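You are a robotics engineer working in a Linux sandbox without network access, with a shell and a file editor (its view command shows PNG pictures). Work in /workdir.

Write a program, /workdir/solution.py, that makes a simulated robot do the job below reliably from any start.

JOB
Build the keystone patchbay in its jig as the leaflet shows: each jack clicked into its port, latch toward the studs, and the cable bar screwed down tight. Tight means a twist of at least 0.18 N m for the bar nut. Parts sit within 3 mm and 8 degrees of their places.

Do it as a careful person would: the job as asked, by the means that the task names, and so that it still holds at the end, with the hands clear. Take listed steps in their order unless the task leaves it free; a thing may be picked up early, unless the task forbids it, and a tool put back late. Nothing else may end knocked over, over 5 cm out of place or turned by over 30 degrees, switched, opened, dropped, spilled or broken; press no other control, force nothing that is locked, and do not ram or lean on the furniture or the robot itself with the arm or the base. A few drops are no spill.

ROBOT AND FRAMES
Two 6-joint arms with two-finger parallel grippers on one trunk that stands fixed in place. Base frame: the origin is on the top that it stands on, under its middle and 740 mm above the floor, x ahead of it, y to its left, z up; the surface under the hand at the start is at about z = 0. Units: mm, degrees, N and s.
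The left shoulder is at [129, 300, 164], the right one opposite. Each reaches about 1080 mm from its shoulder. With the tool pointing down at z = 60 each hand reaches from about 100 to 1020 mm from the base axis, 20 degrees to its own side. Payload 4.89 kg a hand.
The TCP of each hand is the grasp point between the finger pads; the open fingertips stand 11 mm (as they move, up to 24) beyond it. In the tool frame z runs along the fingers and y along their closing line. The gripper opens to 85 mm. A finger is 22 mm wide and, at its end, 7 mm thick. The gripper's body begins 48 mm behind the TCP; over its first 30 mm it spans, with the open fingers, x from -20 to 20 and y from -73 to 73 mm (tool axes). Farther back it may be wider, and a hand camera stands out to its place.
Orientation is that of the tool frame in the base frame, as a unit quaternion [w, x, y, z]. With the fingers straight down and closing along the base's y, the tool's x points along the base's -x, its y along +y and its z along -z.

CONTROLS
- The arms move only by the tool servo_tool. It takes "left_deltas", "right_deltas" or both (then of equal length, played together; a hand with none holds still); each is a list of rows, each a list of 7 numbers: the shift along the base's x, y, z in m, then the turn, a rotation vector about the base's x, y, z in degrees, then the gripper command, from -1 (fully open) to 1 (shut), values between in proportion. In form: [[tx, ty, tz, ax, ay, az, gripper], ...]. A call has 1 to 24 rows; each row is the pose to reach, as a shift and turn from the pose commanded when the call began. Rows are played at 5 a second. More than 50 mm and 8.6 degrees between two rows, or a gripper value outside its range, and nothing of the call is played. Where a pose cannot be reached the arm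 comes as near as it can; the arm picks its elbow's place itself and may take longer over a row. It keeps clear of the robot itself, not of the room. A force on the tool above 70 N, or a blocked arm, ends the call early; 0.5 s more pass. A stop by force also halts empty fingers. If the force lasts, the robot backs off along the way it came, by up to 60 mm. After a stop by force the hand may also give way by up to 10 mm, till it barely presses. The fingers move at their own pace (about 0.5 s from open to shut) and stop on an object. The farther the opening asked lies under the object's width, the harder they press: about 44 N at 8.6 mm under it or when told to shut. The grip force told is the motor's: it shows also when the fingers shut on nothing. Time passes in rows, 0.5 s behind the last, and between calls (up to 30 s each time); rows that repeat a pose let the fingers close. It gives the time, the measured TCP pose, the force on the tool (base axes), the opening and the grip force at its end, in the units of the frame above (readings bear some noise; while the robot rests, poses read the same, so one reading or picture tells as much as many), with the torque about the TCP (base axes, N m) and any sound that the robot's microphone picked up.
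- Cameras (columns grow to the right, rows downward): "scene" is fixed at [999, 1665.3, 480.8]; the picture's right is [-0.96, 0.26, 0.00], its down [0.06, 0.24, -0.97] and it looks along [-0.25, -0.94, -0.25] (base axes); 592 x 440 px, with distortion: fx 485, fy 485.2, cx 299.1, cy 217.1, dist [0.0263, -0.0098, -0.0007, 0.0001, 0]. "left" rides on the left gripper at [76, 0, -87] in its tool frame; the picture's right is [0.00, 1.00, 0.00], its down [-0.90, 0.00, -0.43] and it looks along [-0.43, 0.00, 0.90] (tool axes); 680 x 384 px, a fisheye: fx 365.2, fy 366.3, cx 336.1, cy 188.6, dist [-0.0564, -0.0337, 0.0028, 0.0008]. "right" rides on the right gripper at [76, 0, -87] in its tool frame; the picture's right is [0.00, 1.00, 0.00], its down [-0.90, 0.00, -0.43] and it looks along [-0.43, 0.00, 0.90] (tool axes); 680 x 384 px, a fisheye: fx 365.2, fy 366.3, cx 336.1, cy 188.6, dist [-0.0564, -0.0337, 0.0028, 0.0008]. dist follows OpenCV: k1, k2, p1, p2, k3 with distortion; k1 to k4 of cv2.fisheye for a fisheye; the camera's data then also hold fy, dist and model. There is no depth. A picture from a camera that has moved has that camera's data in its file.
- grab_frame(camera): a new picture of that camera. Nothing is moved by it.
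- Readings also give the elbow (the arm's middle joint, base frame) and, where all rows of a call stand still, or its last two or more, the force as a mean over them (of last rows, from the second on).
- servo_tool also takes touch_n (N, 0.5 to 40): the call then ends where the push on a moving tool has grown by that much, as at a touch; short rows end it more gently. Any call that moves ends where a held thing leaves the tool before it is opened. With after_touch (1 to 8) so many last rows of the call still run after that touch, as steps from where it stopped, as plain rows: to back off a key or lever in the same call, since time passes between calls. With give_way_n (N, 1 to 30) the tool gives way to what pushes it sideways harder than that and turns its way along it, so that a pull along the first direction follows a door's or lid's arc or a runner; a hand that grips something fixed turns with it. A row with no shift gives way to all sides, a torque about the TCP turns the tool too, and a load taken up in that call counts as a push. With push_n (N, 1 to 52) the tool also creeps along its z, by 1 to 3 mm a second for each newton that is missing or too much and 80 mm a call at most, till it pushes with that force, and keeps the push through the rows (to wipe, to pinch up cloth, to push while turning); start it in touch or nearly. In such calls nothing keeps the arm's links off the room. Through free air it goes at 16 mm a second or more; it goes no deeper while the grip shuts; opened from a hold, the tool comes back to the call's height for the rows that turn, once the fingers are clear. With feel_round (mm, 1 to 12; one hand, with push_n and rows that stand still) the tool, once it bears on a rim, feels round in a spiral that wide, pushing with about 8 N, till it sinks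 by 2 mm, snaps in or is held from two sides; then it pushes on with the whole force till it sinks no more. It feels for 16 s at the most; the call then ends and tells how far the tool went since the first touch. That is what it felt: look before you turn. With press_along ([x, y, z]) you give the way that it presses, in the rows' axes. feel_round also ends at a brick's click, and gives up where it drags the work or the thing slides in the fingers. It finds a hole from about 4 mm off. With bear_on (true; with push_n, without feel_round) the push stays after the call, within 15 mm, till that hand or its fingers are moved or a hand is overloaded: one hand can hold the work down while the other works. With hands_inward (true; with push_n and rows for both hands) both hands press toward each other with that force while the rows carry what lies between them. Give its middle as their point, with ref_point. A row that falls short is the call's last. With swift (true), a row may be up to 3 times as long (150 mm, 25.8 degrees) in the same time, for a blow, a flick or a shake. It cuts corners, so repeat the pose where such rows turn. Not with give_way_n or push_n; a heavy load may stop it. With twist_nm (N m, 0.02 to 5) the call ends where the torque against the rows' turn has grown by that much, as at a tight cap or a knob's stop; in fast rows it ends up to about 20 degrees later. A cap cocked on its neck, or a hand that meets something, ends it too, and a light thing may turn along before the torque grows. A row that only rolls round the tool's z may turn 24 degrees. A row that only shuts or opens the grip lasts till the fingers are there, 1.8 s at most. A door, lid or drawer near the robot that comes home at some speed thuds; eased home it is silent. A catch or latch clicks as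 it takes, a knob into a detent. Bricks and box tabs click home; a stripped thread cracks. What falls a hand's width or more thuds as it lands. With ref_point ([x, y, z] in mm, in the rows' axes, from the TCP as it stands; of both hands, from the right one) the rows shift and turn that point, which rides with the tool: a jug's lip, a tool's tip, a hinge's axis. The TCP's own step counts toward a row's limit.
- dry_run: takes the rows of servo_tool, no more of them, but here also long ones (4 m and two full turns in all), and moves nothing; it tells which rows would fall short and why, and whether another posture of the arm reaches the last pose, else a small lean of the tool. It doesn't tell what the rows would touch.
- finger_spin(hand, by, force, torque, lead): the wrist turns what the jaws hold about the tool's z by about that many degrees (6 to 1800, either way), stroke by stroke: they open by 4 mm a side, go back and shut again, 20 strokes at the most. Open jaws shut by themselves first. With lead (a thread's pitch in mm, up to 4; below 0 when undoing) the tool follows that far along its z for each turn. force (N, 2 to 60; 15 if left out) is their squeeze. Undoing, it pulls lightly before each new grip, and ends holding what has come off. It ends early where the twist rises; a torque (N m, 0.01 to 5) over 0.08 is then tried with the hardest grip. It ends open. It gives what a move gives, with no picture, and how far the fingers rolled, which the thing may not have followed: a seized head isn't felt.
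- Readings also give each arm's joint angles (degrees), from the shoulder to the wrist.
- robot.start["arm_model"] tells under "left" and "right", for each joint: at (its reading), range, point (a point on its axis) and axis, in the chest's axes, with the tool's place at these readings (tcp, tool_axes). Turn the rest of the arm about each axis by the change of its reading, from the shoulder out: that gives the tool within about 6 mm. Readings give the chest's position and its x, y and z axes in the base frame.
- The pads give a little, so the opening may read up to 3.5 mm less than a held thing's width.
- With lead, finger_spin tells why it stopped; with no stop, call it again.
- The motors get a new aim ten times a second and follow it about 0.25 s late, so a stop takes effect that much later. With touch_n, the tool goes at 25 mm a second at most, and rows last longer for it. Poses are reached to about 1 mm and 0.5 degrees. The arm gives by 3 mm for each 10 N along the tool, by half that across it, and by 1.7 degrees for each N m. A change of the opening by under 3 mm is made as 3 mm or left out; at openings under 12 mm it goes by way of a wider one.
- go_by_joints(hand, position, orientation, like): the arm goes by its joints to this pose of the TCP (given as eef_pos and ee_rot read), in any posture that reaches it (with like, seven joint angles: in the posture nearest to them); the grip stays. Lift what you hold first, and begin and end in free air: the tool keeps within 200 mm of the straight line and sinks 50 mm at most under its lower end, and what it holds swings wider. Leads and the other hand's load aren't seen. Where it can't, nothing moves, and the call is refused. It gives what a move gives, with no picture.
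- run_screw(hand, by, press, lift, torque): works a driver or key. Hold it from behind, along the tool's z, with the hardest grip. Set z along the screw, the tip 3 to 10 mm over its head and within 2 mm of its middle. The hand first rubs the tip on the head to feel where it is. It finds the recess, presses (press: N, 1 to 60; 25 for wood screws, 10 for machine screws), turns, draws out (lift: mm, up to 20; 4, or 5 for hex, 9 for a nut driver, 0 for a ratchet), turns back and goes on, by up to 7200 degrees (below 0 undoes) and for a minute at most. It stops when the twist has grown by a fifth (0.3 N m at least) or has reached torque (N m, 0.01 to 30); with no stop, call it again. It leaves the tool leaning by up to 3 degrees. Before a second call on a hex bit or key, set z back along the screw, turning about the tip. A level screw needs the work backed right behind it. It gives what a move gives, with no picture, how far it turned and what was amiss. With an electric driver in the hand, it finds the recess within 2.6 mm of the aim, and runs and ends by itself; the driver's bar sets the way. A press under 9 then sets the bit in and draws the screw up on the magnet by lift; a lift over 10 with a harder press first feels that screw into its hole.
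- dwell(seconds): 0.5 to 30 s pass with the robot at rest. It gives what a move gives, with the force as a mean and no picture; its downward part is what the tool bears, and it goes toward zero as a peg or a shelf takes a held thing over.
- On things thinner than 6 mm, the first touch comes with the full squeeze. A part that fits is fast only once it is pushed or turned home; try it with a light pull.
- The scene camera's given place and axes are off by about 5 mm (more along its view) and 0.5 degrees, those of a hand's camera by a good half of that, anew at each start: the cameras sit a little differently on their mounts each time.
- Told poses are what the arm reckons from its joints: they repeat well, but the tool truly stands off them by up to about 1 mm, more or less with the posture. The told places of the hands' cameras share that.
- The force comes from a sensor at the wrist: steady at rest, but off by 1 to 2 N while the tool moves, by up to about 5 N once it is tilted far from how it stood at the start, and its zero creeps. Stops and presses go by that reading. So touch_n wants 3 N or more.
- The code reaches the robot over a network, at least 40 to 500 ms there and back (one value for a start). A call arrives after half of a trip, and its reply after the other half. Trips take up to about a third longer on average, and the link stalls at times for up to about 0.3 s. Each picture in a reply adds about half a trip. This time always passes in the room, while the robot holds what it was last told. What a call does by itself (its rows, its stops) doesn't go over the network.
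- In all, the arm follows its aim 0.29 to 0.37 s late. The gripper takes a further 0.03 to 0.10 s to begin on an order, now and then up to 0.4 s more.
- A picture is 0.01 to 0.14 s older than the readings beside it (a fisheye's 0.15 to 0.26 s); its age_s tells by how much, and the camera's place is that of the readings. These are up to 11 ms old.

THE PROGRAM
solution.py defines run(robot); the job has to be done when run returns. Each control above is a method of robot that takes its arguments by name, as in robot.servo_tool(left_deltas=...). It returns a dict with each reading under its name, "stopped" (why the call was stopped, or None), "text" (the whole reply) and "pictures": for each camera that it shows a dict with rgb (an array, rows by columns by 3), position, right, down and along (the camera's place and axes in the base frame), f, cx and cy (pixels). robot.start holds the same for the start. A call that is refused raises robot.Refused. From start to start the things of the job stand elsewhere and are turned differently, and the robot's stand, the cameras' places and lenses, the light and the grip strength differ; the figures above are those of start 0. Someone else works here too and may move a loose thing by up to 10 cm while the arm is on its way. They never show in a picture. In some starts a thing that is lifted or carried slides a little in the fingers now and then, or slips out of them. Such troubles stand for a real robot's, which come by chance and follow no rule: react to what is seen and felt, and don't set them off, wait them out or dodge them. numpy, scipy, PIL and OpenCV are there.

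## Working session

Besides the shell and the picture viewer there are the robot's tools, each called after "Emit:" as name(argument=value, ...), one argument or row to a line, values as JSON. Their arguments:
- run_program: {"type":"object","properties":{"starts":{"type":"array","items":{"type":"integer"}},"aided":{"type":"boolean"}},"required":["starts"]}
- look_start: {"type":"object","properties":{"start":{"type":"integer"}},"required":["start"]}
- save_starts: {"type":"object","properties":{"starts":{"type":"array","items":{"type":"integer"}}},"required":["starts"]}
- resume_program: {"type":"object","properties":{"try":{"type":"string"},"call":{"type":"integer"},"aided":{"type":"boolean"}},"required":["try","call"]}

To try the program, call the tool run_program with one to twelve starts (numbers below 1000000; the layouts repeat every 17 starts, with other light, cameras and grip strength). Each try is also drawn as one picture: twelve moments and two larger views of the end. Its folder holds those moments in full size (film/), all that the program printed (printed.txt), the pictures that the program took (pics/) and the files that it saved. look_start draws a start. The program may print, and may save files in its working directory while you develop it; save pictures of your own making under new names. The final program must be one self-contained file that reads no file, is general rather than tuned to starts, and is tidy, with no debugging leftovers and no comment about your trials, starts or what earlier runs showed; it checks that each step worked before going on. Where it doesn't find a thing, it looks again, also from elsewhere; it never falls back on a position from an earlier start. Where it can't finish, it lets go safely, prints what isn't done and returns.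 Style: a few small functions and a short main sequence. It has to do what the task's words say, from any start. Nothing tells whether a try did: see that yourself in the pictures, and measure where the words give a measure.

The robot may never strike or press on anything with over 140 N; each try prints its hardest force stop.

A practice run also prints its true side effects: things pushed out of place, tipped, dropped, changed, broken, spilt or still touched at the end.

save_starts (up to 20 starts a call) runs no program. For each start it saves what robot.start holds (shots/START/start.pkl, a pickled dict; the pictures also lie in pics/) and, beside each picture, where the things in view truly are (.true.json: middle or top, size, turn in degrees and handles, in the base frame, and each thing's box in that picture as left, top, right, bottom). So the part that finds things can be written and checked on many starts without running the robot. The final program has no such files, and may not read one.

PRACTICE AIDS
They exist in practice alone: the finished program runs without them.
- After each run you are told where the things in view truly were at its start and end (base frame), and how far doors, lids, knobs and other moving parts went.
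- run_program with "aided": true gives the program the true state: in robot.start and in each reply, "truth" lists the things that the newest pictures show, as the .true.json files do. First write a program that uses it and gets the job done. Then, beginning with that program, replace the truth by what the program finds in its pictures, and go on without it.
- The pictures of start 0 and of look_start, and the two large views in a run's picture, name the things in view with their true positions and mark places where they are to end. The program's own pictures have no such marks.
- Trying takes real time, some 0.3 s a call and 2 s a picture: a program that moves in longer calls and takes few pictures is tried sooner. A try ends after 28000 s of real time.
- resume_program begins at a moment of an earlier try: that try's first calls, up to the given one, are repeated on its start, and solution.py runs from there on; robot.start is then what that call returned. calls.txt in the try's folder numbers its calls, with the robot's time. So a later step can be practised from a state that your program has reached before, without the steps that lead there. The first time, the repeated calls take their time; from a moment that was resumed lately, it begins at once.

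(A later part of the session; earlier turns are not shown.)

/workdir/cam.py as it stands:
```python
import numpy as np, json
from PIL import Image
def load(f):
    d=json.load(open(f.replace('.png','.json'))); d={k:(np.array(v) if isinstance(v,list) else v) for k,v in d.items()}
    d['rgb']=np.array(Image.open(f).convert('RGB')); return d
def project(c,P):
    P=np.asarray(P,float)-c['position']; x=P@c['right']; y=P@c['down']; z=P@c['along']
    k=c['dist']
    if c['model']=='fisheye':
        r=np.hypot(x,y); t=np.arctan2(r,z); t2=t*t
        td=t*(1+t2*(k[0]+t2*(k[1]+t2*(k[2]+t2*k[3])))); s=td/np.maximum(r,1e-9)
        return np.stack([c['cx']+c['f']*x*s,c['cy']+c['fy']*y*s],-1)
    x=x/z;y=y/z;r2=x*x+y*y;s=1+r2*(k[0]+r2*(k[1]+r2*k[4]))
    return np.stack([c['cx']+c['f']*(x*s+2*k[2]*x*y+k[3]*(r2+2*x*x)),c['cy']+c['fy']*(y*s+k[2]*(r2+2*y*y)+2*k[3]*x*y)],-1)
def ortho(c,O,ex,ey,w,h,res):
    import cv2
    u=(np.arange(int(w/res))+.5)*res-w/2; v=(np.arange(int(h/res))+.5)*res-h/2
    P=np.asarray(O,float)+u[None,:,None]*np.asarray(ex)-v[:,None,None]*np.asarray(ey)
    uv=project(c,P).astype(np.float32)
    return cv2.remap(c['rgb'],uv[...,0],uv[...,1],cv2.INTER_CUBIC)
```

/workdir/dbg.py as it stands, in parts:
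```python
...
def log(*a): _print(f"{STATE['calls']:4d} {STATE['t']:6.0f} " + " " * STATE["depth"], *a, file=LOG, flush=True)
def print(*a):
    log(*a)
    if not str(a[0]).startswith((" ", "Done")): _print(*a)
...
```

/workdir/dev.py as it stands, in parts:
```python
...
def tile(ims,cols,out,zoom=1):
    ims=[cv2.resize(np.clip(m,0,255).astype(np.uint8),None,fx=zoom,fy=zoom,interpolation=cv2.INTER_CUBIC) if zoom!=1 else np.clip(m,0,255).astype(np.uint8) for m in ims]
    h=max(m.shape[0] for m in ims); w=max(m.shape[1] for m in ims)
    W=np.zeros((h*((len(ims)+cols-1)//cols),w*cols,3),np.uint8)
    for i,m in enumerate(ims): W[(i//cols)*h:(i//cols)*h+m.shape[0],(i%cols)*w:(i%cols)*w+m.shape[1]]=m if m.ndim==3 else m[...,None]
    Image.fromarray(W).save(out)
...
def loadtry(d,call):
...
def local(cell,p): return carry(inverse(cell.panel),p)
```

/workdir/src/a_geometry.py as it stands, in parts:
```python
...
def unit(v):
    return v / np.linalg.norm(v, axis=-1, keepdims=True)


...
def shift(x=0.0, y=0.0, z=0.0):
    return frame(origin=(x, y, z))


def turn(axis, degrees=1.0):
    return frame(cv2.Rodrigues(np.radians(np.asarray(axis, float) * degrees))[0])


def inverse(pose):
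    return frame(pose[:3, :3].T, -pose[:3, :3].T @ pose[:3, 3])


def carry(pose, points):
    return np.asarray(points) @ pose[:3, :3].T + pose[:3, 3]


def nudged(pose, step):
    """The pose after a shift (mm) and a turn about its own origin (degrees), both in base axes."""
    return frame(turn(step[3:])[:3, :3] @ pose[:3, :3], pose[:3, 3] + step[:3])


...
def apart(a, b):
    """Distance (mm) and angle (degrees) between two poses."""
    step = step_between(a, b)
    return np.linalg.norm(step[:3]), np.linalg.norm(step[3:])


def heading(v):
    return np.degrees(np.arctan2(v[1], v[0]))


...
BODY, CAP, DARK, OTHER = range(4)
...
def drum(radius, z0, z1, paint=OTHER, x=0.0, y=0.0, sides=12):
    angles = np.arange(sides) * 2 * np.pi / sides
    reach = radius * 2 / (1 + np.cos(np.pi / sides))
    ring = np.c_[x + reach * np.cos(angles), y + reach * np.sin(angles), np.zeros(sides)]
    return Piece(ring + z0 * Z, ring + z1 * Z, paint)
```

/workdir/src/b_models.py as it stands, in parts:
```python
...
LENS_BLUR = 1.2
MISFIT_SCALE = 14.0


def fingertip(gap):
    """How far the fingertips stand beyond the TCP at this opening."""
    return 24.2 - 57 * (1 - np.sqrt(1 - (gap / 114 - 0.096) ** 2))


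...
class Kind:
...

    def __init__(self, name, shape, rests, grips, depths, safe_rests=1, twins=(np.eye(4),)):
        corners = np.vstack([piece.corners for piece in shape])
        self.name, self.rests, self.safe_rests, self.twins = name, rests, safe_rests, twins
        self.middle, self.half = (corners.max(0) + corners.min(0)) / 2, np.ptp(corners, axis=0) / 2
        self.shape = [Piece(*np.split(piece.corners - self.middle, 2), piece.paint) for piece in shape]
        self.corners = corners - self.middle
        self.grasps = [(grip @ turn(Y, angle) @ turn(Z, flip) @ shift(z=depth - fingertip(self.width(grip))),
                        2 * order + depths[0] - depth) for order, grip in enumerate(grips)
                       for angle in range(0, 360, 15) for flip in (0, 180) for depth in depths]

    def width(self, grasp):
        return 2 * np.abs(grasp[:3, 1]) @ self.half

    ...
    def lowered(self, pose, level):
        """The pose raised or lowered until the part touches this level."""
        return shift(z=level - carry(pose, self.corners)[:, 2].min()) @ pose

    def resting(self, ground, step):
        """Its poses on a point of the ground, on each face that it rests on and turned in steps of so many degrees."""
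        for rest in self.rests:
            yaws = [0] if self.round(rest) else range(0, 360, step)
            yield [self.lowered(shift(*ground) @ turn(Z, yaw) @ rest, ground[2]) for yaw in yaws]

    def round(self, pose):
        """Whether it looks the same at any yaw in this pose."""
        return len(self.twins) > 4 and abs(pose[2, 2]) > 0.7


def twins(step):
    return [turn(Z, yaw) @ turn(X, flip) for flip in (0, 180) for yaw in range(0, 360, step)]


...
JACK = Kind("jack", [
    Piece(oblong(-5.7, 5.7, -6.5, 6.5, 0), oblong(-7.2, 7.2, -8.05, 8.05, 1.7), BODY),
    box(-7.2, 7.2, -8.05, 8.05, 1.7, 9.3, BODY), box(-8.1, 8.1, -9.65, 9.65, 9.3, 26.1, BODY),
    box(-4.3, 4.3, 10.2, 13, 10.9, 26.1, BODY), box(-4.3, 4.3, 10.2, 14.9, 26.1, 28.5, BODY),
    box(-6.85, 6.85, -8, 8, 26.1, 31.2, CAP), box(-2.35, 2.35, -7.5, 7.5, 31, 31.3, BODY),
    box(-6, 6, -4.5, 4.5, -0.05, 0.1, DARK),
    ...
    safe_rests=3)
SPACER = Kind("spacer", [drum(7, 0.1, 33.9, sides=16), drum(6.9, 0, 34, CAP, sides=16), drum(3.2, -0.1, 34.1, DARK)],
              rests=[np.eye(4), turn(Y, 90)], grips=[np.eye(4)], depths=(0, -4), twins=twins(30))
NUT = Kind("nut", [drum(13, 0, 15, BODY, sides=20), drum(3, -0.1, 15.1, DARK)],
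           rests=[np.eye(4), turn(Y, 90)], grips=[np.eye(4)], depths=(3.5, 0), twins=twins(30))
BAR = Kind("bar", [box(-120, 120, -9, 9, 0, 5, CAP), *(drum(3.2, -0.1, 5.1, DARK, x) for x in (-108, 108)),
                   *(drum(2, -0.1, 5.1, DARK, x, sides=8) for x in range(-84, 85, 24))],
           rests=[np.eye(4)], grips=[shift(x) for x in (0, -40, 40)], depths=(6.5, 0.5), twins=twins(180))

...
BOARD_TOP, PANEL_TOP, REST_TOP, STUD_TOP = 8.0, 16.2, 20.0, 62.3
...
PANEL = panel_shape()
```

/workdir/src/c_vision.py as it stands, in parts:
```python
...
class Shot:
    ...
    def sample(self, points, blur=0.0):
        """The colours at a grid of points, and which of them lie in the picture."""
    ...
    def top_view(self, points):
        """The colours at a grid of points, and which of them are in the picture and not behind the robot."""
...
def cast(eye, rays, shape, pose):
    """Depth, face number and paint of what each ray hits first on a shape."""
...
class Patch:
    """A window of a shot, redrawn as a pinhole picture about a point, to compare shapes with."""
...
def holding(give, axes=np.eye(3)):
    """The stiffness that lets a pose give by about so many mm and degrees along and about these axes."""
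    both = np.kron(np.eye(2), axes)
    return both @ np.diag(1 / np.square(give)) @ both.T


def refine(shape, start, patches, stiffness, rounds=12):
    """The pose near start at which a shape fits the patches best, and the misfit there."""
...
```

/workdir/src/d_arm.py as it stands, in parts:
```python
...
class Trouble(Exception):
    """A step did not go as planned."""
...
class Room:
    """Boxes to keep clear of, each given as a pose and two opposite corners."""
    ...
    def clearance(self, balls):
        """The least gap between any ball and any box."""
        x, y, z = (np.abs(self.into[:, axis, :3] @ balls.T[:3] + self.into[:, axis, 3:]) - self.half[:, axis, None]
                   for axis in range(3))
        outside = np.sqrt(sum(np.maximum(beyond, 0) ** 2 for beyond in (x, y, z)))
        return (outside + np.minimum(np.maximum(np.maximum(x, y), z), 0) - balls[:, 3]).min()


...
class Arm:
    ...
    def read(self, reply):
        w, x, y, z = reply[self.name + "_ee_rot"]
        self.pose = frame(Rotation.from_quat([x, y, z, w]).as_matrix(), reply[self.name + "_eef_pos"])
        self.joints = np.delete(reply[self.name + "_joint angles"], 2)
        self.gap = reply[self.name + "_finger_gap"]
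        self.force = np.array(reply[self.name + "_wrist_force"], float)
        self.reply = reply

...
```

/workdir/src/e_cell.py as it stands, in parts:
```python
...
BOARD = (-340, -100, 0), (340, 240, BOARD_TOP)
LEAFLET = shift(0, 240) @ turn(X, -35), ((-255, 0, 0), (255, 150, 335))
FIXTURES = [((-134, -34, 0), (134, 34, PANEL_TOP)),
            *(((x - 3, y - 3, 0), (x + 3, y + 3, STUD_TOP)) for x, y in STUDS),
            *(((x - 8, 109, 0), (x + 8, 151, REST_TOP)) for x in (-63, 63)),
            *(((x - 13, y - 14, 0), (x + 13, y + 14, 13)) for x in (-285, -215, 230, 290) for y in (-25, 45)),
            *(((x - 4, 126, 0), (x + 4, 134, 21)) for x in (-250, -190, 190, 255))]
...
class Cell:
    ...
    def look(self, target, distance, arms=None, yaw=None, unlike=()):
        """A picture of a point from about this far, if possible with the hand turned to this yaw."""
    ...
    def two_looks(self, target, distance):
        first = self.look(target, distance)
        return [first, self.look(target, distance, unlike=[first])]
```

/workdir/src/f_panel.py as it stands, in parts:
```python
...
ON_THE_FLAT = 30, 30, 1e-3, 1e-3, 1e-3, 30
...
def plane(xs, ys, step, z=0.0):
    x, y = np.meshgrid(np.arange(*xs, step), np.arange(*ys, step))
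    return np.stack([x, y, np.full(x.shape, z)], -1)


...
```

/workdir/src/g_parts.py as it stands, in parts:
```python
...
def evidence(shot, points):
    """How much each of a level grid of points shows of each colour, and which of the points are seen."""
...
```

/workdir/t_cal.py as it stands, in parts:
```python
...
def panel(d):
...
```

```bash
cd /workdir; cut -c1-250 runs/026_start22/log.txt; tail -5 runs/026_start22/printed.txt | cut -c1-600
```

```text
 203      0  LOCATE the cable bar on the spacers
 209    393  examine blue True [-53.8  85.4  16.1] flat | panel jack true-est [0.1 2.1 0.9] tilt 90 est 90
 209    393  examine yellow True [40.4 78.4 15.6] flat | bar nut true-est [-0.5  0.9  0.4] tilt 0 est 0
 209    393  examine white True [  0.4 130.3  22.6] flat | cable bar true-est [-0.5  1.2  0.4] tilt 0 est 0
 209    393  MOVE white right [  0.4 130.3  22.6] -> seat lean 0 0 width 18.0
 213    409  seen_at [-0.5  0.1 -0.  -0.   0.   0.1] | cable bar true-est [-0.   1.1  0.4] tilt 0 est 180
 215    414    servo_ {'touch_n': 6} z 40.4 F [-0.3, 0.0, 1.0] Tz 0.02 gap 34.0 
 217    416  held gap 18.0 | cable bar true-est [0.1 0.9 0.2] tilt 0 est 180
 217    416  seen_at [-0.2 -0.5  0.   0.   0.   0.2] | cable bar true-est [0.4 1.4 0.4] tilt 0 est 180
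 222    426  held gap 18.0 | cable bar true-est [-1.2 -0.2  0.4] tilt 0 est 180
 222    426  seen_at [-0.2 -0.6  0.  -0.  -0.  -0. ] | cable bar true-est [-1.   0.4  0.4] tilt 0 est 180
 222    426     panel [-0.6 -0.2  0.  -0.   0.  -0.3]
 225    431    servo_ {'touch_n': 7} z 75.7 F [0.4, 0.6, 0.3] Tz 0.04 gap 18.0 
 226    433    servo_ {'touch_n': 10} z 71.2 F [1.3, -0.9, 5.7] Tz 0.06 gap 18.0 
 229    437     panel [-0.4 -0.1  0.   0.  -0.  -0.1]
 229    437  seen_at [-0.3 -0.4 -0.3  0.  -0.   0. ] | cable bar true-est [-0.5  0.4  0.8] tilt 0 est 180
 229    437     seated [-0.3 -0.4 -0.3  0.  -0.   0. ]
 229    437  Done: the cable bar on the spacers.
 229    437  LOCATE the nut on stud 1
 235    445  examine yellow True [40.2 78.4 15.6] flat | bar nut true-est [-0.7  0.9  0.4] tilt 0 est 0
 235    445  MOVE yellow right [40.2 78.4 15.6] -> seat lean 0 0 width 26.2
 239    449  seen_at [-0.5 -0.4  0.  -0.  -0.   0. ] | bar nut true-est [-0.2  1.3  0.4] tilt 0 est 180
 241    454    servo_ {'touch_n': 6} z 36.2 F [-0.1, 0.2, 1.1] Tz 0.03 gap 41.5 
 243    455  held gap 24.1 | bar nut true-est [-0.5  1.4 -0. ] tilt 0 est 180
 243    455  seen_at [-0.1  0.1 -0.  -0.  -0.   0. ] | bar nut true-est [-0.3  1.3  0.4] tilt 0 est 180
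 247    460  held gap 24.1 | bar nut true-est [ 0.4  1.4 -0.8] tilt 1 est 180
 247    460  seen_at [ 0. -0. -0.  0.  0. -0.] | bar nut true-est [ 0.4  1.4 -0.8] tilt 1 est 180
 247    460     panel [ 0.4 -0.2  0.   0.  -0.  -0.2]
 251    467    servo_ {'touch_n': 4} z 89.8 F [0.4, 1.3, 0.9] Tz 0.05 gap 24.1 touch
 251    467     nut starts at 4.180169966050954
 252    469    servo_ {'twist_nm': 0.2} z 89.4 F [0.3, 1.0, 3.0] Tz 0.04 gap 24.1 
 255    475    servo_ {'twist_nm': 0.2} z 87.9 F [0.2, 0.4, 0.4] Tz 0.04 gap 25.5 
 258    481    servo_ {'twist_nm': 0.2} z 87.7 F [0.0, 0.1, 0.4] Tz 0.03 gap 25.5 
 261    487    servo_ {'twist_nm': 0.2} z 86.9 F [0.7, 0.8, 0.7] Tz 0.03 gap 24.1 
 264    493    servo_ {'twist_nm': 0.2} z 86.9 F [0.3, 0.4, 0.8] Tz 0.04 gap 25.5 
 267    498    servo_ {'twist_nm': 0.2} z 86.7 F [-0.2, 0.5, 0.4] Tz 0.03 gap 25.5 
 270    504    servo_ {'twist_nm': 0.2} z 86.6 F [0.0, 0.9, 1.2] Tz 0.03 gap 24.1 
 273    510    servo_ {'twist_nm': 0.2} z 86.1 F [0.4, 0.0, 0.5] Tz 0.05 gap 25.5 
 276    516    servo_ {'twist_nm': 0.2} z 85.9 F [2.5, 1.3, 0.4] Tz 0.04 gap 25.5 
 279    522    servo_ {'twist_nm': 0.2} z 85.6 F [0.0, 0.5, 0.3] Tz 0.05 gap 24.1 
 282    528    servo_ {'twist_nm': 0.2} z 84.8 F [-0.2, 0.7, 0.5] Tz 0.05 gap 25.5 
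 285    534    servo_ {'twist_nm': 0.2} z 84.5 F [-0.2, 0.2, 0.6] Tz 0.05 gap 25.5 
 288    540    servo_ {'twist_nm': 0.2} z 84.6 F [-0.1, 0.5, 0.6] Tz 0.05 gap 24.1 
 291    546    servo_ {'twist_nm': 0.2} z 84.6 F [0.0, 0.7, 1.5] Tz 0.04 gap 25.5 
 294    552    servo_ {'twist_nm': 0.2} z 84.4 F [0.3, 0.7, 0.4] Tz 0.04 gap 25.5 
 297    558    servo_ {'twist_nm': 0.2} z 83.6 F [0.4, 0.2, 0.6] Tz 0.04 gap 24.1 
 300    563    servo_ {'twist_nm': 0.2} z 83.7 F [0.1, -0.3, 1.1] Tz 0.08 gap 25.5 
 303    569    servo_ {'twist_nm': 0.2} z 83.2 F [0.3, 0.1, 1.1] Tz -0.13 gap 24.1 stopped in row 4 (right hand): the torque grew by the amount asked; the commanded pose is now the measured one
 303    569     strokes 17 -1.4864967006157128
 304    581    finger {'hand': 'right', 'by': 180, 'force': 20, 'torque': 0.35, 'lead': 1.0} z 83.2 F [0.1, 0.4, -0.1] Tz 0.01 gap 36.0 the twist at the wrist rose to the torque asked for
 307    584     panel [ 3.5 -3.4  0.   0.   0.   1.8]
 307    584  seen_at [-1.  -0.2 -1.8  0.  -0.  -0. ] | bar nut true-est [-0.8  0.2  1.3] tilt 0 est 180
 307    584     seated [-1.  -0.2 -1.8  0.  -0.  -0. ]
 307    584  Done: the nut on stud 1.
 307    584  LOCATE the nut on stud 2
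 313    591  examine blue True [139.2 180.   16.1] flat | panel jack true-est [0.  0.6 0.9] tilt 90 est 90
 313    591  examine yellow True [ 85.  201.3  15.6] flat | bar nut true-est [0.7 1.3 0.4] tilt 0 est 0
 313    591  MOVE yellow right [ 85.  201.3  15.6] -> [45.  72.  15.6] lean 15 15 width 26.2
 317    602  seen_at [ 0.6  0.5  0.   0.   0.  -0. ] | bar nut true-est [0.2 0.7 0.4] tilt 0 est 0
 319    607    servo_ {'touch_n': 6} z 35.2 F [0.0, 0.7, 1.1] Tz 0.05 gap 42.5 
 326    623    servo_ {'touch_n': 4} z 34.9 F [0.7, 0.8, 1.3] Tz 0.04 gap 24.1 touch
 328    626  LOCATE the nut on stud 2
 335    635  examine yellow True [45.4 71.8 15.6] flat | bar nut true-est [-0.3  0.8  0.4] tilt 0 est 0
 335    635  MOVE yellow right [45.4 71.8 15.6] -> seat lean 0 0 width 26.2
 339    639  seen_at [-0.3  0.3  0.   0.  -0.  -0. ] | bar nut true-est [-0.   0.5  0.4] tilt 0 est 0
 341    643    servo_ {'touch_n': 6} z 36.0 F [0.6, 0.0, 0.3] Tz 0.01 gap 42.2 
 343    645  held gap 25.5 | bar nut true-est [-0.5  0.4  0.3] tilt 0 est 0
 343    645  seen_at [-0.5 -0.  -0.   0.   0.   0. ] | bar nut true-est [-0.   0.4  0.4] tilt 0 est 0
 347    651  held gap 25.5 | bar nut true-est [-0.4  1.4 -0.3] tilt 0 est 0
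 347    651  seen_at [-0.2 -0.5  0.   0.   0.  -0. ] | bar nut true-est [-0.1  1.9 -0.3] tilt 0 est 0
 347    651     panel [-0.2 -1.9  0.  -0.   0.  -0.2]
 351    658    servo_ {'touch_n': 4} z 91.5 F [0.4, 0.4, 0.6] Tz 0.01 gap 25.2 touch
 351    658     nut starts at 6.220341581136196
 352    660    servo_ {'twist_nm': 0.2} z 89.3 F [1.8, 3.7, -0.8] Tz 0.05 gap 24.1 
 355    666    servo_ {'twist_nm': 0.2} z 89.4 F [-2.1, 1.0, 1.4] Tz 0.04 gap 25.5 
 358    672    servo_ {'twist_nm': 0.2} z 89.3 F [-2.1, 1.4, 1.0] Tz 0.04 gap 25.5 
 361    678    servo_ {'twist_nm': 0.2} z 89.0 F [-1.8, 0.8, 1.2] Tz 0.04 gap 24.1 
 364    684    servo_ {'twist_nm': 0.2} z 88.4 F [0.6, 0.0, 0.6] Tz 0.03 gap 25.5 
 367    690    servo_ {'twist_nm': 0.2} z 88.4 F [-2.0, 0.5, 1.1] Tz 0.02 gap 25.5 
 370    696    servo_ {'twist_nm': 0.2} z 87.8 F [-2.2, 0.9, 0.6] Tz 0.03 gap 24.1 
 373    701    servo_ {'twist_nm': 0.2} z 87.6 F [-2.0, 0.8, 1.4] Tz 0.03 gap 25.5 
 376    707    servo_ {'twist_nm': 0.2} z 87.3 F [-1.9, 1.2, 0.7] Tz 0.03 gap 25.5 
 379    713    servo_ {'twist_nm': 0.2} z 87.1 F [0.2, -0.2, 0.9] Tz 0.02 gap 24.1 
 382    719    servo_ {'twist_nm': 0.2} z 86.7 F [-2.4, 0.9, 1.0] Tz 0.04 gap 25.5 
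 385    725    servo_ {'twist_nm': 0.2} z 86.7 F [-2.2, 0.5, 0.5] Tz 0.03 gap 25.5 
 388    731    servo_ {'twist_nm': 0.2} z 86.2 F [-2.1, 1.1, 0.4] Tz 0.02 gap 24.1 
 391    737    servo_ {'twist_nm': 0.2} z 85.9 F [-2.2, 0.7, 0.3] Tz 0.03 gap 25.5 
 394    742    servo_ {'twist_nm': 0.2} z 85.7 F [0.4, -0.4, 0.0] Tz 0.02 gap 25.5 
 397    748    servo_ {'twist_nm': 0.2} z 85.6 F [-2.3, 1.1, 0.6] Tz 0.03 gap 24.1 
 400    754    servo_ {'twist_nm': 0.2} z 85.2 F [-2.6, 0.2, 0.5] Tz 0.03 gap 25.5 
 403    760    servo_ {'twist_nm': 0.2} z 85.2 F [0.1, 0.7, 1.4] Tz -0.18 gap 24.1 stopped in row 6 (right hand): the torque grew by the amount asked; the commanded pose is now the measured one
 403    760     strokes 17 0.553674914469531
 404    772    finger {'hand': 'right', 'by': 180, 'force': 20, 'torque': 0.35, 'lead': 1.0} z 85.2 F [0.2, -0.2, 0.3] Tz 0.01 gap 36.4 the twist at the wrist rose to the torque asked for
 407    775     panel [-1.8 -1.8  0.   0.  -0.   0. ]
 407    775  seen_at [ 0.  -0.6  0.4 -0.  -0.  -0. ] | bar nut true-est [ 0.7  0.8 -0.9] tilt 0 est 0
 407    775     seated [ 0.  -0.6  0.4 -0.  -0.  -0. ]
 407    775  Done: the nut on stud 2.
sim 783.7 real 597 calls 410
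```

View /workdir/runs/026_start22/film.png

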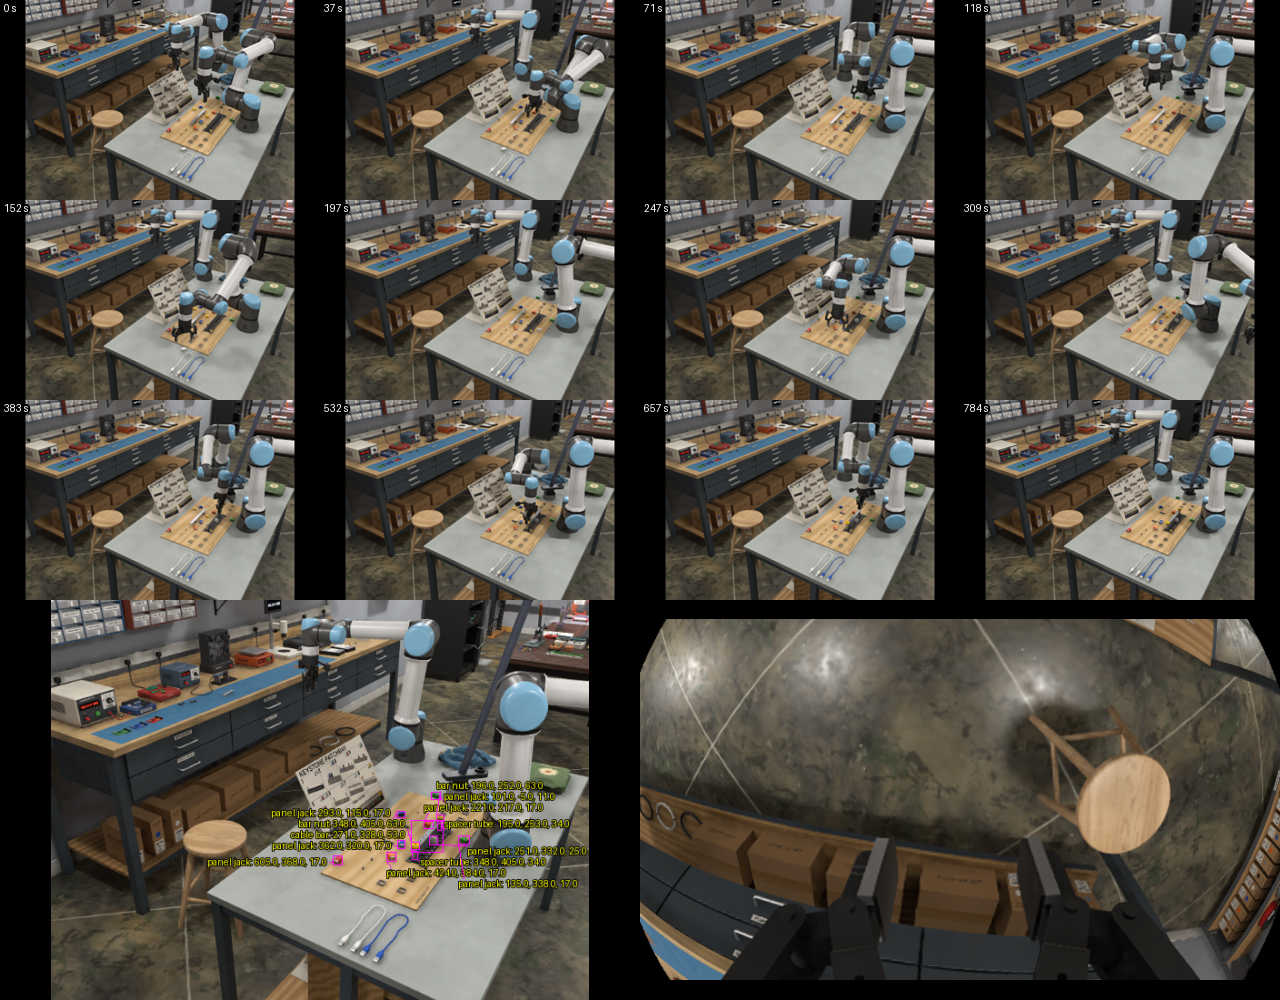

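```bash
cd /workdir; cat t5.py t5s.py; cat > t8.py <<'E'
from dev import *
ims=[]
for d,call,n,col,c in (('runs/025_start20',238,2,'steel',(60.7,37.9,15)),('runs/025_start20',95,2,'white',(-1,72,23)),('runs/025_start21',137,2,'white',(80,59,19)),('runs/025_start23',155,2,'steel',(34,207,25))):
    cell,S=loadtry(d,call); ks=[k for k in sorted(S) if k<=call][-n:]
    pts=carry(cell.panel,plane((-45,45),(-45,45),1)+c)
    for k in ks:
        maps,seen=evidence(S[k],pts); ims+= [S[k].sample(pts)[0]]+[maps[m]*255*seen for m in ('pale','white','dark','odd')]+[128+maps['light']*128]
tile(ims,12,'v/a.png',1.3)
E
OMP_NUM_THREADS=1 python3 t8.py
```

```text
from dev import *
import sys
LAB=pickle.load(open('lab.pkl','rb')); res={}
k=int(sys.argv[1])
for r in RUNS[k::2]:
    cell,P,T,S=loadcal(r)
    for i,t in enumerate(T):
        col,pose=LAB[r][i]; p=Part(KINDS[col],col,pose); t0=time.time(); sh=[S[f'p{i}_{k}'] for k in (0,1)]
        ok=examine(cell,p,sh)
        if not p.examined: print(r[-2:],i,col,'not there'); continue
        tilt=np.degrees(np.arccos(p.pose[2,2])); e=p.pose[:3,3]-t['centre']
        base=np.degrees(np.arccos(min(1,unit(sh[0].pose[:3,3]-p.pose[:3,3])@unit(sh[1].pose[:3,3]-p.pose[:3,3]))))
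        res[r,i]=(col,p.pose,ok,p.score,[0,0,0,np.zeros(6)],base,p.flat,tilt,t,e,time.time()-t0)
pickle.dump(res,open(f'res{k}.pkl','wb'))
from dev import *
R={**pickle.load(open('res0.pkl','rb')),**pickle.load(open('res1.pkl','rb'))}
for n in ('jack','spacer','nut'):
    V=[v for v in R.values() if n in v[8]['name']]; F=[v for v in V if v[6]]
    print(n,len(V),'flat',len(F),'score',np.percentile([v[3] for v in V],[0,10,50]),'time',np.mean([v[10] for v in V]).round(1),'gain',np.percentile([v[4][0]-v[4][2] for v in F],[0,50,90,100]),'err sd',np.std([v[9] for v in F],0),np.abs([v[9] for v in F]).max(0))
for (r,i),(col,pose,ok,score,dbg,base,flat,tilt,t,e,tt) in sorted(R.items()):
    tt=t['tilt']; odd=min(abs(tilt-tt),abs(180-tilt-tt))
    if not ok or not flat or odd>3 or np.abs(e).max()>2.2 or score<.55: print(r[-2:],i,col,ok,round(score,2),'flat',flat,'tilt',round(tilt),tt,'e',e.round(1),'base',round(base),'gain',round(dbg[0]-dbg[1]),round(dbg[0]-dbg[2]),dbg[3].round(1))
```

View /workdir/v/a.png

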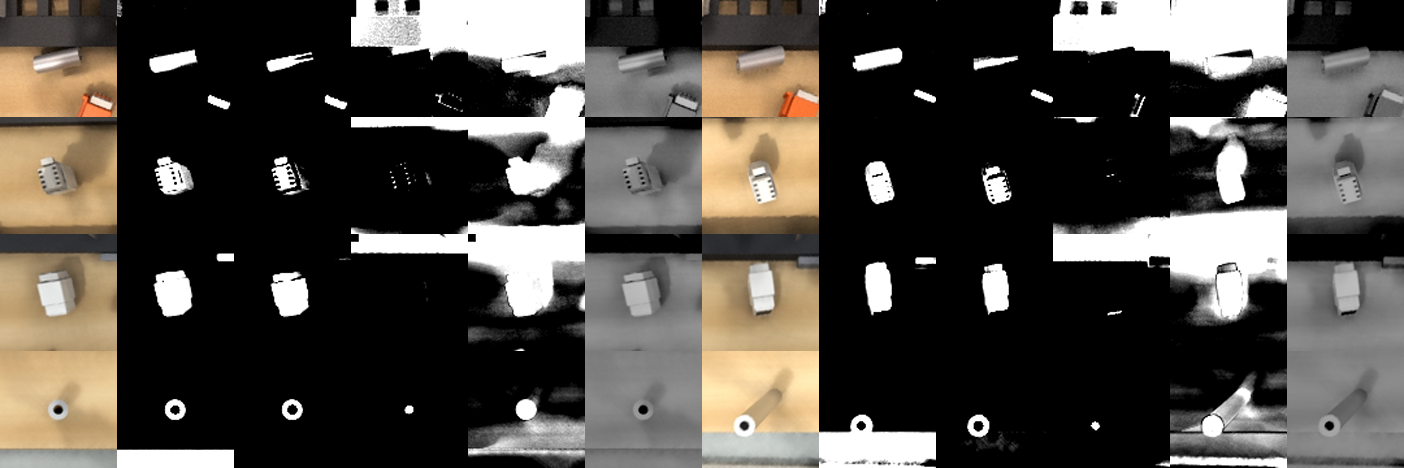

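```bash
cd /workdir; cp -r src src_v1; cat > src/g_parts.py <<'E'


# ---------------------------------------------------------------- finding the parts

# Hue, its tolerance and the least saturation of each colour, in a picture balanced by the board's wood.
HUES = {"blue": (124, 35, 0.28), "green": (-127, 25, 0.35), "red": (-3, 17, 0.45),
        "orange": (-39, 14, 0.58), "yellow": (-79, 11, 0.58)}
KINDS = dict.fromkeys(["blue", "green", "red", "orange", "white"], JACK) | {"yellow": NUT, "steel": SPACER}
TABLE_TO_WOOD = np.array([0.88, 1.06, 1.42])
COLOUR_WEIGHT, LEANING_GAIN, LEAST_SHARE = 4.0, 300.0, 0.35
LOOKALIKES = [box(*np.ravel(corners, "F")) for corners in [((-124, -27, BOARD_TOP), (-100, -9, PANEL_TOP)), *RESTS]]


class Part:
    """A part of the kit: roughly placed until it has been examined, loose until it has been fitted."""

    def __init__(self, kind, colour, pose, score=0.0):
        self.kind, self.colour, self.pose, self.score = kind, colour, pose, score
        self.examined = self.flat = self.fitted = False

    def __str__(self):
        return f"{self.colour} {self.kind.name}"

    def box(self):
        half = self.kind.half
        if not self.examined:
            half = half + (4, 4, 0) if self.kind is not JACK else np.array([20, 20, half[2]])
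        return self.pose, (-half, half)

    def distance(self, other):
        """How far the middle of another part is from this one's box."""
        return Room([self.box()]).clearance(np.array([[*other.pose[:3, 3], 0]]))


def above(values, level, softness):
    return np.clip((values - level) / softness + 0.5, 0, 1).astype(np.float32)


def ground_level(cell, points):
    """The height of the panel, the board or the table under some points."""
    x, y, _ = np.moveaxis(carry(inverse(cell.panel), points), -1, 0)
    return np.max([top * ((x0 < x) & (x < x1) & (y0 < y) & (y < y1))
                   for (x0, y0, _), (x1, y1, top) in (BOARD, FIXTURES[0])], axis=0)


def evidence(cell, shot, points):
    """How much each of a level grid of points shows of each colour, and which of the points are seen."""
    def tones(rgb):
        red, green, blue = np.moveaxis(np.log((rgb + 8.0) / (shot.arm.wood + 8)), -1, 0)
        return (red + green + blue) / 3, (red - green + 0.2) + 1j * (blue - green - 0.32)

    rgb, seen = shot.top_view(points)
    light, tone = tones(rgb)
    ground = np.where((seen & (light > -0.65))[..., None], rgb, np.minimum(shot.arm.wood * TABLE_TO_WOOD, 255))
    window = 2 * int(32 / np.linalg.norm(points[0, 1, :2] - points[0, 0, :2])) + 1
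    ground_light, ground_tone = tones(cv2.medianBlur(ground.astype(np.uint8), window))
    maps = {colour: above(np.abs(tone), least, 0.1)
            * above(tolerance, np.abs(np.angle(tone * np.exp(-1j * np.radians(hue)), deg=True)), 6)
            for colour, (hue, tolerance, least) in HUES.items()}
    eye = shot.pose[:3, 3]
    behind = eye + (points - eye) * (eye[2] - BOARD_TOP) / (eye[2] - points[..., 2:])
    on_board = ndimage.binary_erosion(ground_level(cell, behind) > 0, iterations=3, border_value=1)
    on_wood, contrast = above(np.abs(ground_tone), 0.25, 0.1), light - ground_light
    maps["pale"] = above(0.22, np.abs(tone), 0.1) * above(np.maximum(contrast, light * on_board - 9 * ~on_board), -0.45, 0.2)
    maps["white"] = maps["pale"] * above(contrast, 0.13 - 0.3 * on_wood, 0.1)
    maps["grey"] = np.where(on_board, maps["pale"], maps["white"])
    maps["dark"], maps["light"] = above(-contrast, 0.7, 0.3), contrast.astype(np.float32)
    maps["odd"] = above(np.hypot(contrast, 1.5 * np.abs(tone - ground_tone)), 0.2, 0.2)
    return maps, seen


def disc_mean(values, outer, inner=0.0):
    distance = np.hypot(*np.mgrid[-6:7, -6:7]) * 1.5
    weights = above(outer, distance, 1.5) * above(distance, inner - 1, 1.5)
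    return cv2.filter2D(values, -1, weights / weights.sum())


def likeness(cell, shots, places):
    """For each colour: how much it looks as if such a part were at each place, and how well that is seen."""
    known = [(part.kind.shape, part.pose) for part in cell.parts if part.fitted or part.kind is BAR]
    sums, weights = collections.defaultdict(float), collections.defaultdict(float)
    for shot, height in itertools.product(shots, (12, 34)):
        points, eye = places + height * Z, shot.pose[:3, 3]
        maps, seen = evidence(cell, shot, points)
        for shape, pose in [(LOOKALIKES, cell.panel), *known]:
            hit = cast(eye, unit(points - eye).reshape(-1, 3), shape, pose)[0].reshape(seen.shape) < np.inf
            seen &= ~ndimage.binary_dilation(hit, iterations=2)
        weight = disc_mean(seen.astype(np.float32), 7) ** 4 * (400 / np.linalg.norm(points - eye, axis=-1)) ** 4
        if height == 12:
            scores = {colour: disc_mean(maps[colour], 8) for colour in [*HUES, "white"]}
            scores["grey"] = disc_mean(maps["grey"], 6)
        else:
            bore = disc_mean(maps["light"], 6.5, 5) - disc_mean(maps["light"], 2)
            scores = {"steel": np.clip(bore / 0.6, 0, 1) * disc_mean(maps["pale"], 6.5, 5)}
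        for colour, score in scores.items():
            sums[colour], weights[colour] = sums[colour] + weight * score, weights[colour] + weight
    return {colour: sums[colour] / (weights[colour] + 0.15) for colour in sums}, weights


def spot_parts(cell, shots, wanted=None, least=0.55):
    """Put what the shots show in the place of the loose parts known there. Any grey thing may be a wanted pale part."""
    grid = plane((-540, 540), (-240, 345), 1.5)
    places = carry(cell.panel, grid)
    places[..., 2] = ground_level(cell, places)
    scores, weights = likeness(cell, shots, places)
    if wanted in ("white", "steel"):
        scores[wanted] = np.maximum(scores[wanted], 0.74 * scores["grey"] ** 0.6)
    possible = (grid[..., 1] < 245) | (np.abs(grid[..., 0]) > 265)
    for base in [np.zeros(3)] + [arm.shoulder for arm in cell.arms]:
        possible &= np.linalg.norm((places - base)[..., :2], axis=-1) > 82
    cell.parts = [part for part in cell.parts if part.fitted or part.kind is BAR
                  or weights[part.colour].flat[np.linalg.norm(places - part.pose[:3, 3], axis=-1).argmin()] < 0.6]
    found = []
    for colour, kind in KINDS.items():
        blobs, count = ndimage.label(scores[colour] * possible > least)
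        found += [Part(kind, colour, shift(*places[blob].mean(0) + kind.half[2] * Z), scores[colour][blob].max())
                  for blob in (blobs == number + 1 for number in range(count))]
    for part in sorted(found, key=lambda part: -part.score):
        if all(apart(part.pose, other.pose)[0] > 16 for other in cell.parts):
            cell.parts.append(part)


class Search:
    """The colours that some shots show around a point, to lay the shape of a part over."""

    def __init__(self, cell, part, shots, reach):
        self.kind, size = part.kind, np.linalg.norm(part.kind.half)
        self.step = max(1, size / 40)
        self.rim = int(reach / self.step) + 1
        half = (int((1.25 * size + 4) / self.step) + self.rim) * self.step
        self.points = plane((-half, half + 0.1), (-half, half + 0.1), self.step) + part.pose[:3, 3]
        self.views = []
        for shot in shots:
            maps, seen = evidence(cell, shot, self.points)
            names = part.colour if part.colour in HUES else "grey", "grey" if part.colour == "white" else "pale", "dark", "odd"
            maps = np.stack([(maps[name] - 0.45) * seen for name in names], -1)
            self.views.append((shot.pose[:3, 3], maps.astype(np.float32), seen))

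    def match(self, pose):
        """The pose shifted to where its paints fit best, how much speaks for it, and what share of the most."""
        core, patterns, score = self.points[self.rim:-self.rim, self.rim:-self.rim], [], 0.0
        for eye, maps, _ in self.views:
            depth, _, paint = cast(eye, unit(core - eye).reshape(-1, 3), self.kind.shape, pose)
            if self.kind is SPACER and self.kind.round(pose):
                paint[paint == BODY] = OTHER  # Standing steel mirrors the ground.
            covered = depth.reshape(core.shape[:2]) < np.inf
            pattern = np.eye(4)[paint.reshape(covered.shape)] * covered[..., None] * (1, 1, 2.5, 0.2)
            patterns.append(0.55 * pattern.sum(-1))
            fringe = ndimage.binary_dilation(covered, iterations=4) & ~ndimage.binary_dilation(covered)
            pattern[..., BODY] -= 0.5 * (fringe - fringe.sum() / fringe.size)
            score = score + cv2.matchTemplate(maps, pattern.astype(np.float32), cv2.TM_CCORR)
        _, best, _, (column, row) = cv2.minMaxLoc(score)
        most = sum((pattern * np.maximum(seen[row:row + len(core), column:column + len(core)], 0.25)).sum()
                   for pattern, (_, _, seen) in zip(patterns, self.views))
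        return shift((column - self.rim) * self.step, (row - self.rim) * self.step) @ pose, best, best / most


def part_patches(cell, part, pose, shots, scale):
    size = 2 * np.linalg.norm(part.kind.half) + 14
    scene = [([box(*np.ravel(BOARD, "F")), *PANEL], cell.panel)]
    scene += [(other.kind.shape, other.pose) for other in cell.parts if other.examined and other is not part]
    return [Patch(shot, pose[:3, 3], (size, size), scale * min(1, 130 / size), scene) for shot in shots]


def best_fit(cell, part, shots, search, guesses, give):
    """Refine some guesses of a part's pose as far as they may give; the least cost and the pose with it."""
    def cost(fit):
        return fit[1] - COLOUR_WEIGHT * search.match(fit[0])[1]

    def refined(pose, patches):
        return refine(part.kind.shape, pose, patches, holding(give) + part.kind.sameness(pose))

    patches = part_patches(cell, part, guesses[0], shots, 1)
    rough, _ = min((refined(pose, patches) for pose in guesses), key=cost)
    fine = refined(rough, part_patches(cell, part, rough, shots, 2))
    return cost(fine) / len(shots), fine[0]


def supports(cell, part):
    """The heights of the things that a part may be lying on."""
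    reach = part.kind.half.max() + 10
    levels = set(ground_level(cell, part.pose[:3, 3] + plane((-reach, reach + 1), (-reach, reach + 1), reach / 2)).flat)
    levels |= {round(other.pose[2, 3] + other.kind.half[2]) for other in cell.parts if other.fitted
               and other.distance(part) < reach}
    return sorted(levels | {REST_TOP} if part.kind is BAR else levels)


def examine(cell, part, shots):
    """Find just how a part lies from close shots of it; whether it is there at all."""
    kind, levels, guesses = part.kind, supports(cell, part), []
    search = Search(cell, part, shots, 120 if kind is BAR else 18)
    for level in levels:
        for poses in kind.resting(np.r_[part.pose[:2, 3], level], 4 if kind is BAR else 12):
            matches = [search.match(pose) for pose in poses]
            scores = np.array([score for _, score, _ in matches])
            guesses += itertools.compress(matches, scores == ndimage.maximum_filter1d(scores, 3, mode="wrap"))
    guesses = sorted((guess for guess in guesses if guess[2] > 0.2), key=lambda guess: -guess[1])[:8]
    if not guesses:
        return False
    flat_cost, flat = best_fit(cell, part, shots, search, [pose for pose, _, _ in guesses], ON_THE_FLAT)
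    matches = [search.match(kind.lowered(shift(*part.pose[:3, 3] - pose[:3, 3]) @ tilted, level))
               for pose, _, _ in guesses[:400 // len(kind.tilts) // len(levels)] for tilted in kind.tilted(pose) for level in levels]
    guesses = [flat] + [pose for pose, _, _ in sorted(matches, key=lambda guess: -guess[1])[:7]]
    free_cost, free = best_fit(cell, part, shots, search, guesses, (5, 5, 3, 8, 8, 8))
    pose = flat if free_cost > flat_cost - LEANING_GAIN else free
    if search.match(pose)[2] < LEAST_SHARE:
        return False
    part.pose, part.flat, part.examined = pose, pose is flat, True
    return True


def inspect(cell, part):
    """Look closely at a part and at its neighbours, and forget those that are not there; whether the part is."""
    shots = cell.two_looks(part.pose[:3, 3], 300 if part.kind is BAR else 175)
    near = [other for other in cell.parts if other is not part and not other.examined and other.kind is not BAR
            and part.distance(other) < 50]
    for each in [*near, part]:
        if not examine(cell, each, shots) or any(other.examined and other is not each and other.distance(each) < 0
                                                 and other.colour == each.colour and other.fitted for other in cell.parts):
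            each.examined = False
            cell.parts = [other for other in cell.parts if other is not each or each.kind is BAR]
    cell.parts = [other for other in cell.parts if other is part or other.fitted or not part.examined
                  or part.distance(other) > 0]
    return part.examined


def survey(cell, wanted=None, attempt=0):
    """Look over the board and the table around it for the loose parts, in each attempt from other sides."""
    facing, shots = heading(cell.panel[:, 0]) + 45 * attempt, []
    for x, yaw in ((320, 90), (320, 270), (110, 270), (110, 90), (-110, 90), (-110, 270), (-320, 270), (-320, 90)):
        with contextlib.suppress(Trouble):
            shots.append(cell.look(carry(cell.panel, (x, 60, 16)), 380, yaw=facing + yaw))
    spot_parts(cell, shots, wanted, 0.55 - 0.05 * attempt)


def locate(cell, seat):
    """A loose part for a seat, examined. Looks again, near its last place and then everywhere, if it is not there."""
    goal, surveys, tried = cell.panel @ seat.pose, 0, []
    while surveys < 3 and len(tried) < 12:
        parts = [part for part in cell.parts if part.kind is seat.kind and part.colour == seat.colour and not part.fitted
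                 and (part.kind is BAR or all(apart(part.pose, pose)[0] > 12 for pose in tried[1:]))]
        if not parts:
            surveys += 1
            survey(cell, seat.colour, surveys)
            continue
        part = max(parts, key=lambda part: 1000 * (min(part.score, 0.75) + np.isinf(part.score)) - apart(part.pose, goal)[0])
        if inspect(cell, part):
            return part
        tried.append(part.pose)
        if len(tried) == 1:
            spot_parts(cell, cell.two_looks(part.pose[:3, 3], 380), seat.colour)
    raise Trouble(f"no {seat.colour} {seat.kind.name} was found")
E
python3 - <<'E'
p='/workdir/src/b_models.py'; s=open(p).read()
s=s.replace('''    def __init__(self, name, shape, rests, grips, depths, safe_rests=1, twins=(np.eye(4),)):
        corners = np.vstack([piece.corners for piece in shape])
        self.name, self.rests, self.safe_rests, self.twins = name, rests, safe_rests, twins
''','''    def __init__(self, name, shape, rests, grips, depths, safe_rests=1, twins=(np.eye(4),), tilts=ANY_WAY):
        corners = np.vstack([piece.corners for piece in shape])
        self.name, self.rests, self.safe_rests, self.twins, self.tilts = name, rests, safe_rests, twins, tilts
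''')
s=s.replace('''        self.grasps = [(grip @ turn(Y, angle) @ turn(Z, flip) @ shift(z=depth - fingertip(self.width(grip))),
                        2 * order + depths[0] - depth) for order, grip in enumerate(grips)
                       for angle in range(0, 360, 15) for flip in (0, 180) for depth in depths]
''','''        self.grasps = self.grasps_about(grips, depths, [0])
        self.spare_grasps = self.grasps_about([*grips, turn(X, 90)], (3.5, 0, -3), [0, -8, 8])

    def grasps_about(self, grips, depths, offsets):
        """Tool poses in the part's frame, each with a cost: from all round some closing lines, deep and shallow."""
        return [(grip @ turn(Y, angle) @ turn(Z, flip) @ shift(offset, 0, depth - fingertip(self.width(grip))),
                 2 * order + depths[0] - depth + abs(offset)) for order, grip in enumerate(grips)
                for angle in range(0, 360, 15) for flip in (0, 180) for depth in depths for offset in offsets]
''')
s=s.replace('''    def round(self, pose):
        """Whether it looks the same at any yaw in this pose."""
        return len(self.twins) > 4 and abs(pose[2, 2]) > 0.7
''','''    def tilted(self, pose):
        """Poses that it may take instead of a flat one if it leans on something."""
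        return [nudged(pose, np.r_[0, 0, 0, carry(turn(Z, heading(pose[:, 0])), (*tilt, 0))]) for tilt in self.tilts]

    def round(self, pose):
        """Whether it looks the same at any yaw in this pose."""
        return len(self.twins) > 4 and abs(pose[2, 2]) > 0.7

    def sameness(self, pose):
        """A stiffness against the turn that makes no difference to a round part."""
        axis = np.r_[0, 0, 0, pose[:3, 2]]
        return 1e6 * (len(self.twins) > 4) * np.outer(axis, axis)
''')
s=s.replace('''MISFIT_SCALE = 14.0
''','''MISFIT_SCALE = 14.0
ANY_WAY = [22 * unit(np.array(way)) for way in itertools.product((-1, 0, 1), repeat=2) if any(way)]
''')
s=s.replace("drum(7, 0.1, 33.9, sides=16), drum(6.9, 0, 34, CAP, sides=16)","drum(7, 0.1, 33.9, BODY, sides=16), drum(6.9, 0, 34, CAP, sides=16)")
s=s.replace("depths=(6.5, 0.5), twins=twins(180))","depths=(6.5, 0.5), twins=twins(180),\n           tilts=list(itertools.product(range(-60, 61, 30), range(-12, 13, 3))))")
open(p,'w').write(s)
p='/workdir/src/e_cell.py'; s=open(p).read()
s=s.replace('''FIXTURES = [((-134, -34, 0), (134, 34, PANEL_TOP)),''','''RESTS = [((x - 8, 109, 0), (x + 8, 151, REST_TOP)) for x in (-63, 63)]
FIXTURES = [((-127, -27, 0), (127, 27, PANEL_TOP)), *RESTS,
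            *(((x - 12, y - 10, 0), (x + 12, y + 10, 14.3)) for x in (-121.5, 121.5) for y in (-23.5, 23.5)),''')
s=s.replace('''            *(((x - 8, 109, 0), (x + 8, 151, REST_TOP)) for x in (-63, 63)),\n''','')
open(p,'w').write(s)
E
sed -i 's/Search(part, \[shot\], 3)/Search(cell, part, [shot], 3)/' src/i_skills.py
cat > t9.py <<'E'
from dev import *
for d,call,n,col,c in (('runs/025_start20',238,2,'steel',(47,37.9,15)),('runs/025_start20',95,2,'white',(-1,72,23)),('runs/025_start21',137,2,'white',(80,59,19)),('runs/025_start23',155,2,'steel',(34,207,25)),('runs/025_start23',155,2,'white',(53,198,23)),('runs/025_start22',209,2,'bar',(60,70,23))):
    cell,S=loadtry(d,call); ks=[k for k in sorted(S) if k<=call][-n:]
    p=Part(KINDS.get(col,BAR),col.replace('bar','white'),cell.panel@shift(*c)); cell.parts=[q for q in cell.parts if q.fitted]; t=time.time()
    ok=examine(cell,p,[S[k] for k in ks]); print(col,ok,local(cell,p.pose[:3,3]),p.flat,p.pose[2,2].round(2),Search(cell,p,[S[k] for k in ks],3).match(p.pose)[2],round(time.time()-t,1))
E
OMP_NUM_THREADS=1 python3 t9.py
```

```text
steel True [59.83 38.67 15.12] True -0.0 0.6082004314995633 1.3
white True [-1.31 72.35 23.66] True 1.0 0.8406113715952562 2.9
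white True [80.16 58.92 18.97] True 0.12 0.9884335749994866 4.5
steel True [ 33.64 206.99  25.11] True 1.0 0.7954185511387859 1.1
white False [ 53. 198.  23.] False 1.0 -0.7914181245340272 1.5
bar True [  0.53 130.23  22.61] True 1.0 0.908808301920696 17.6
```

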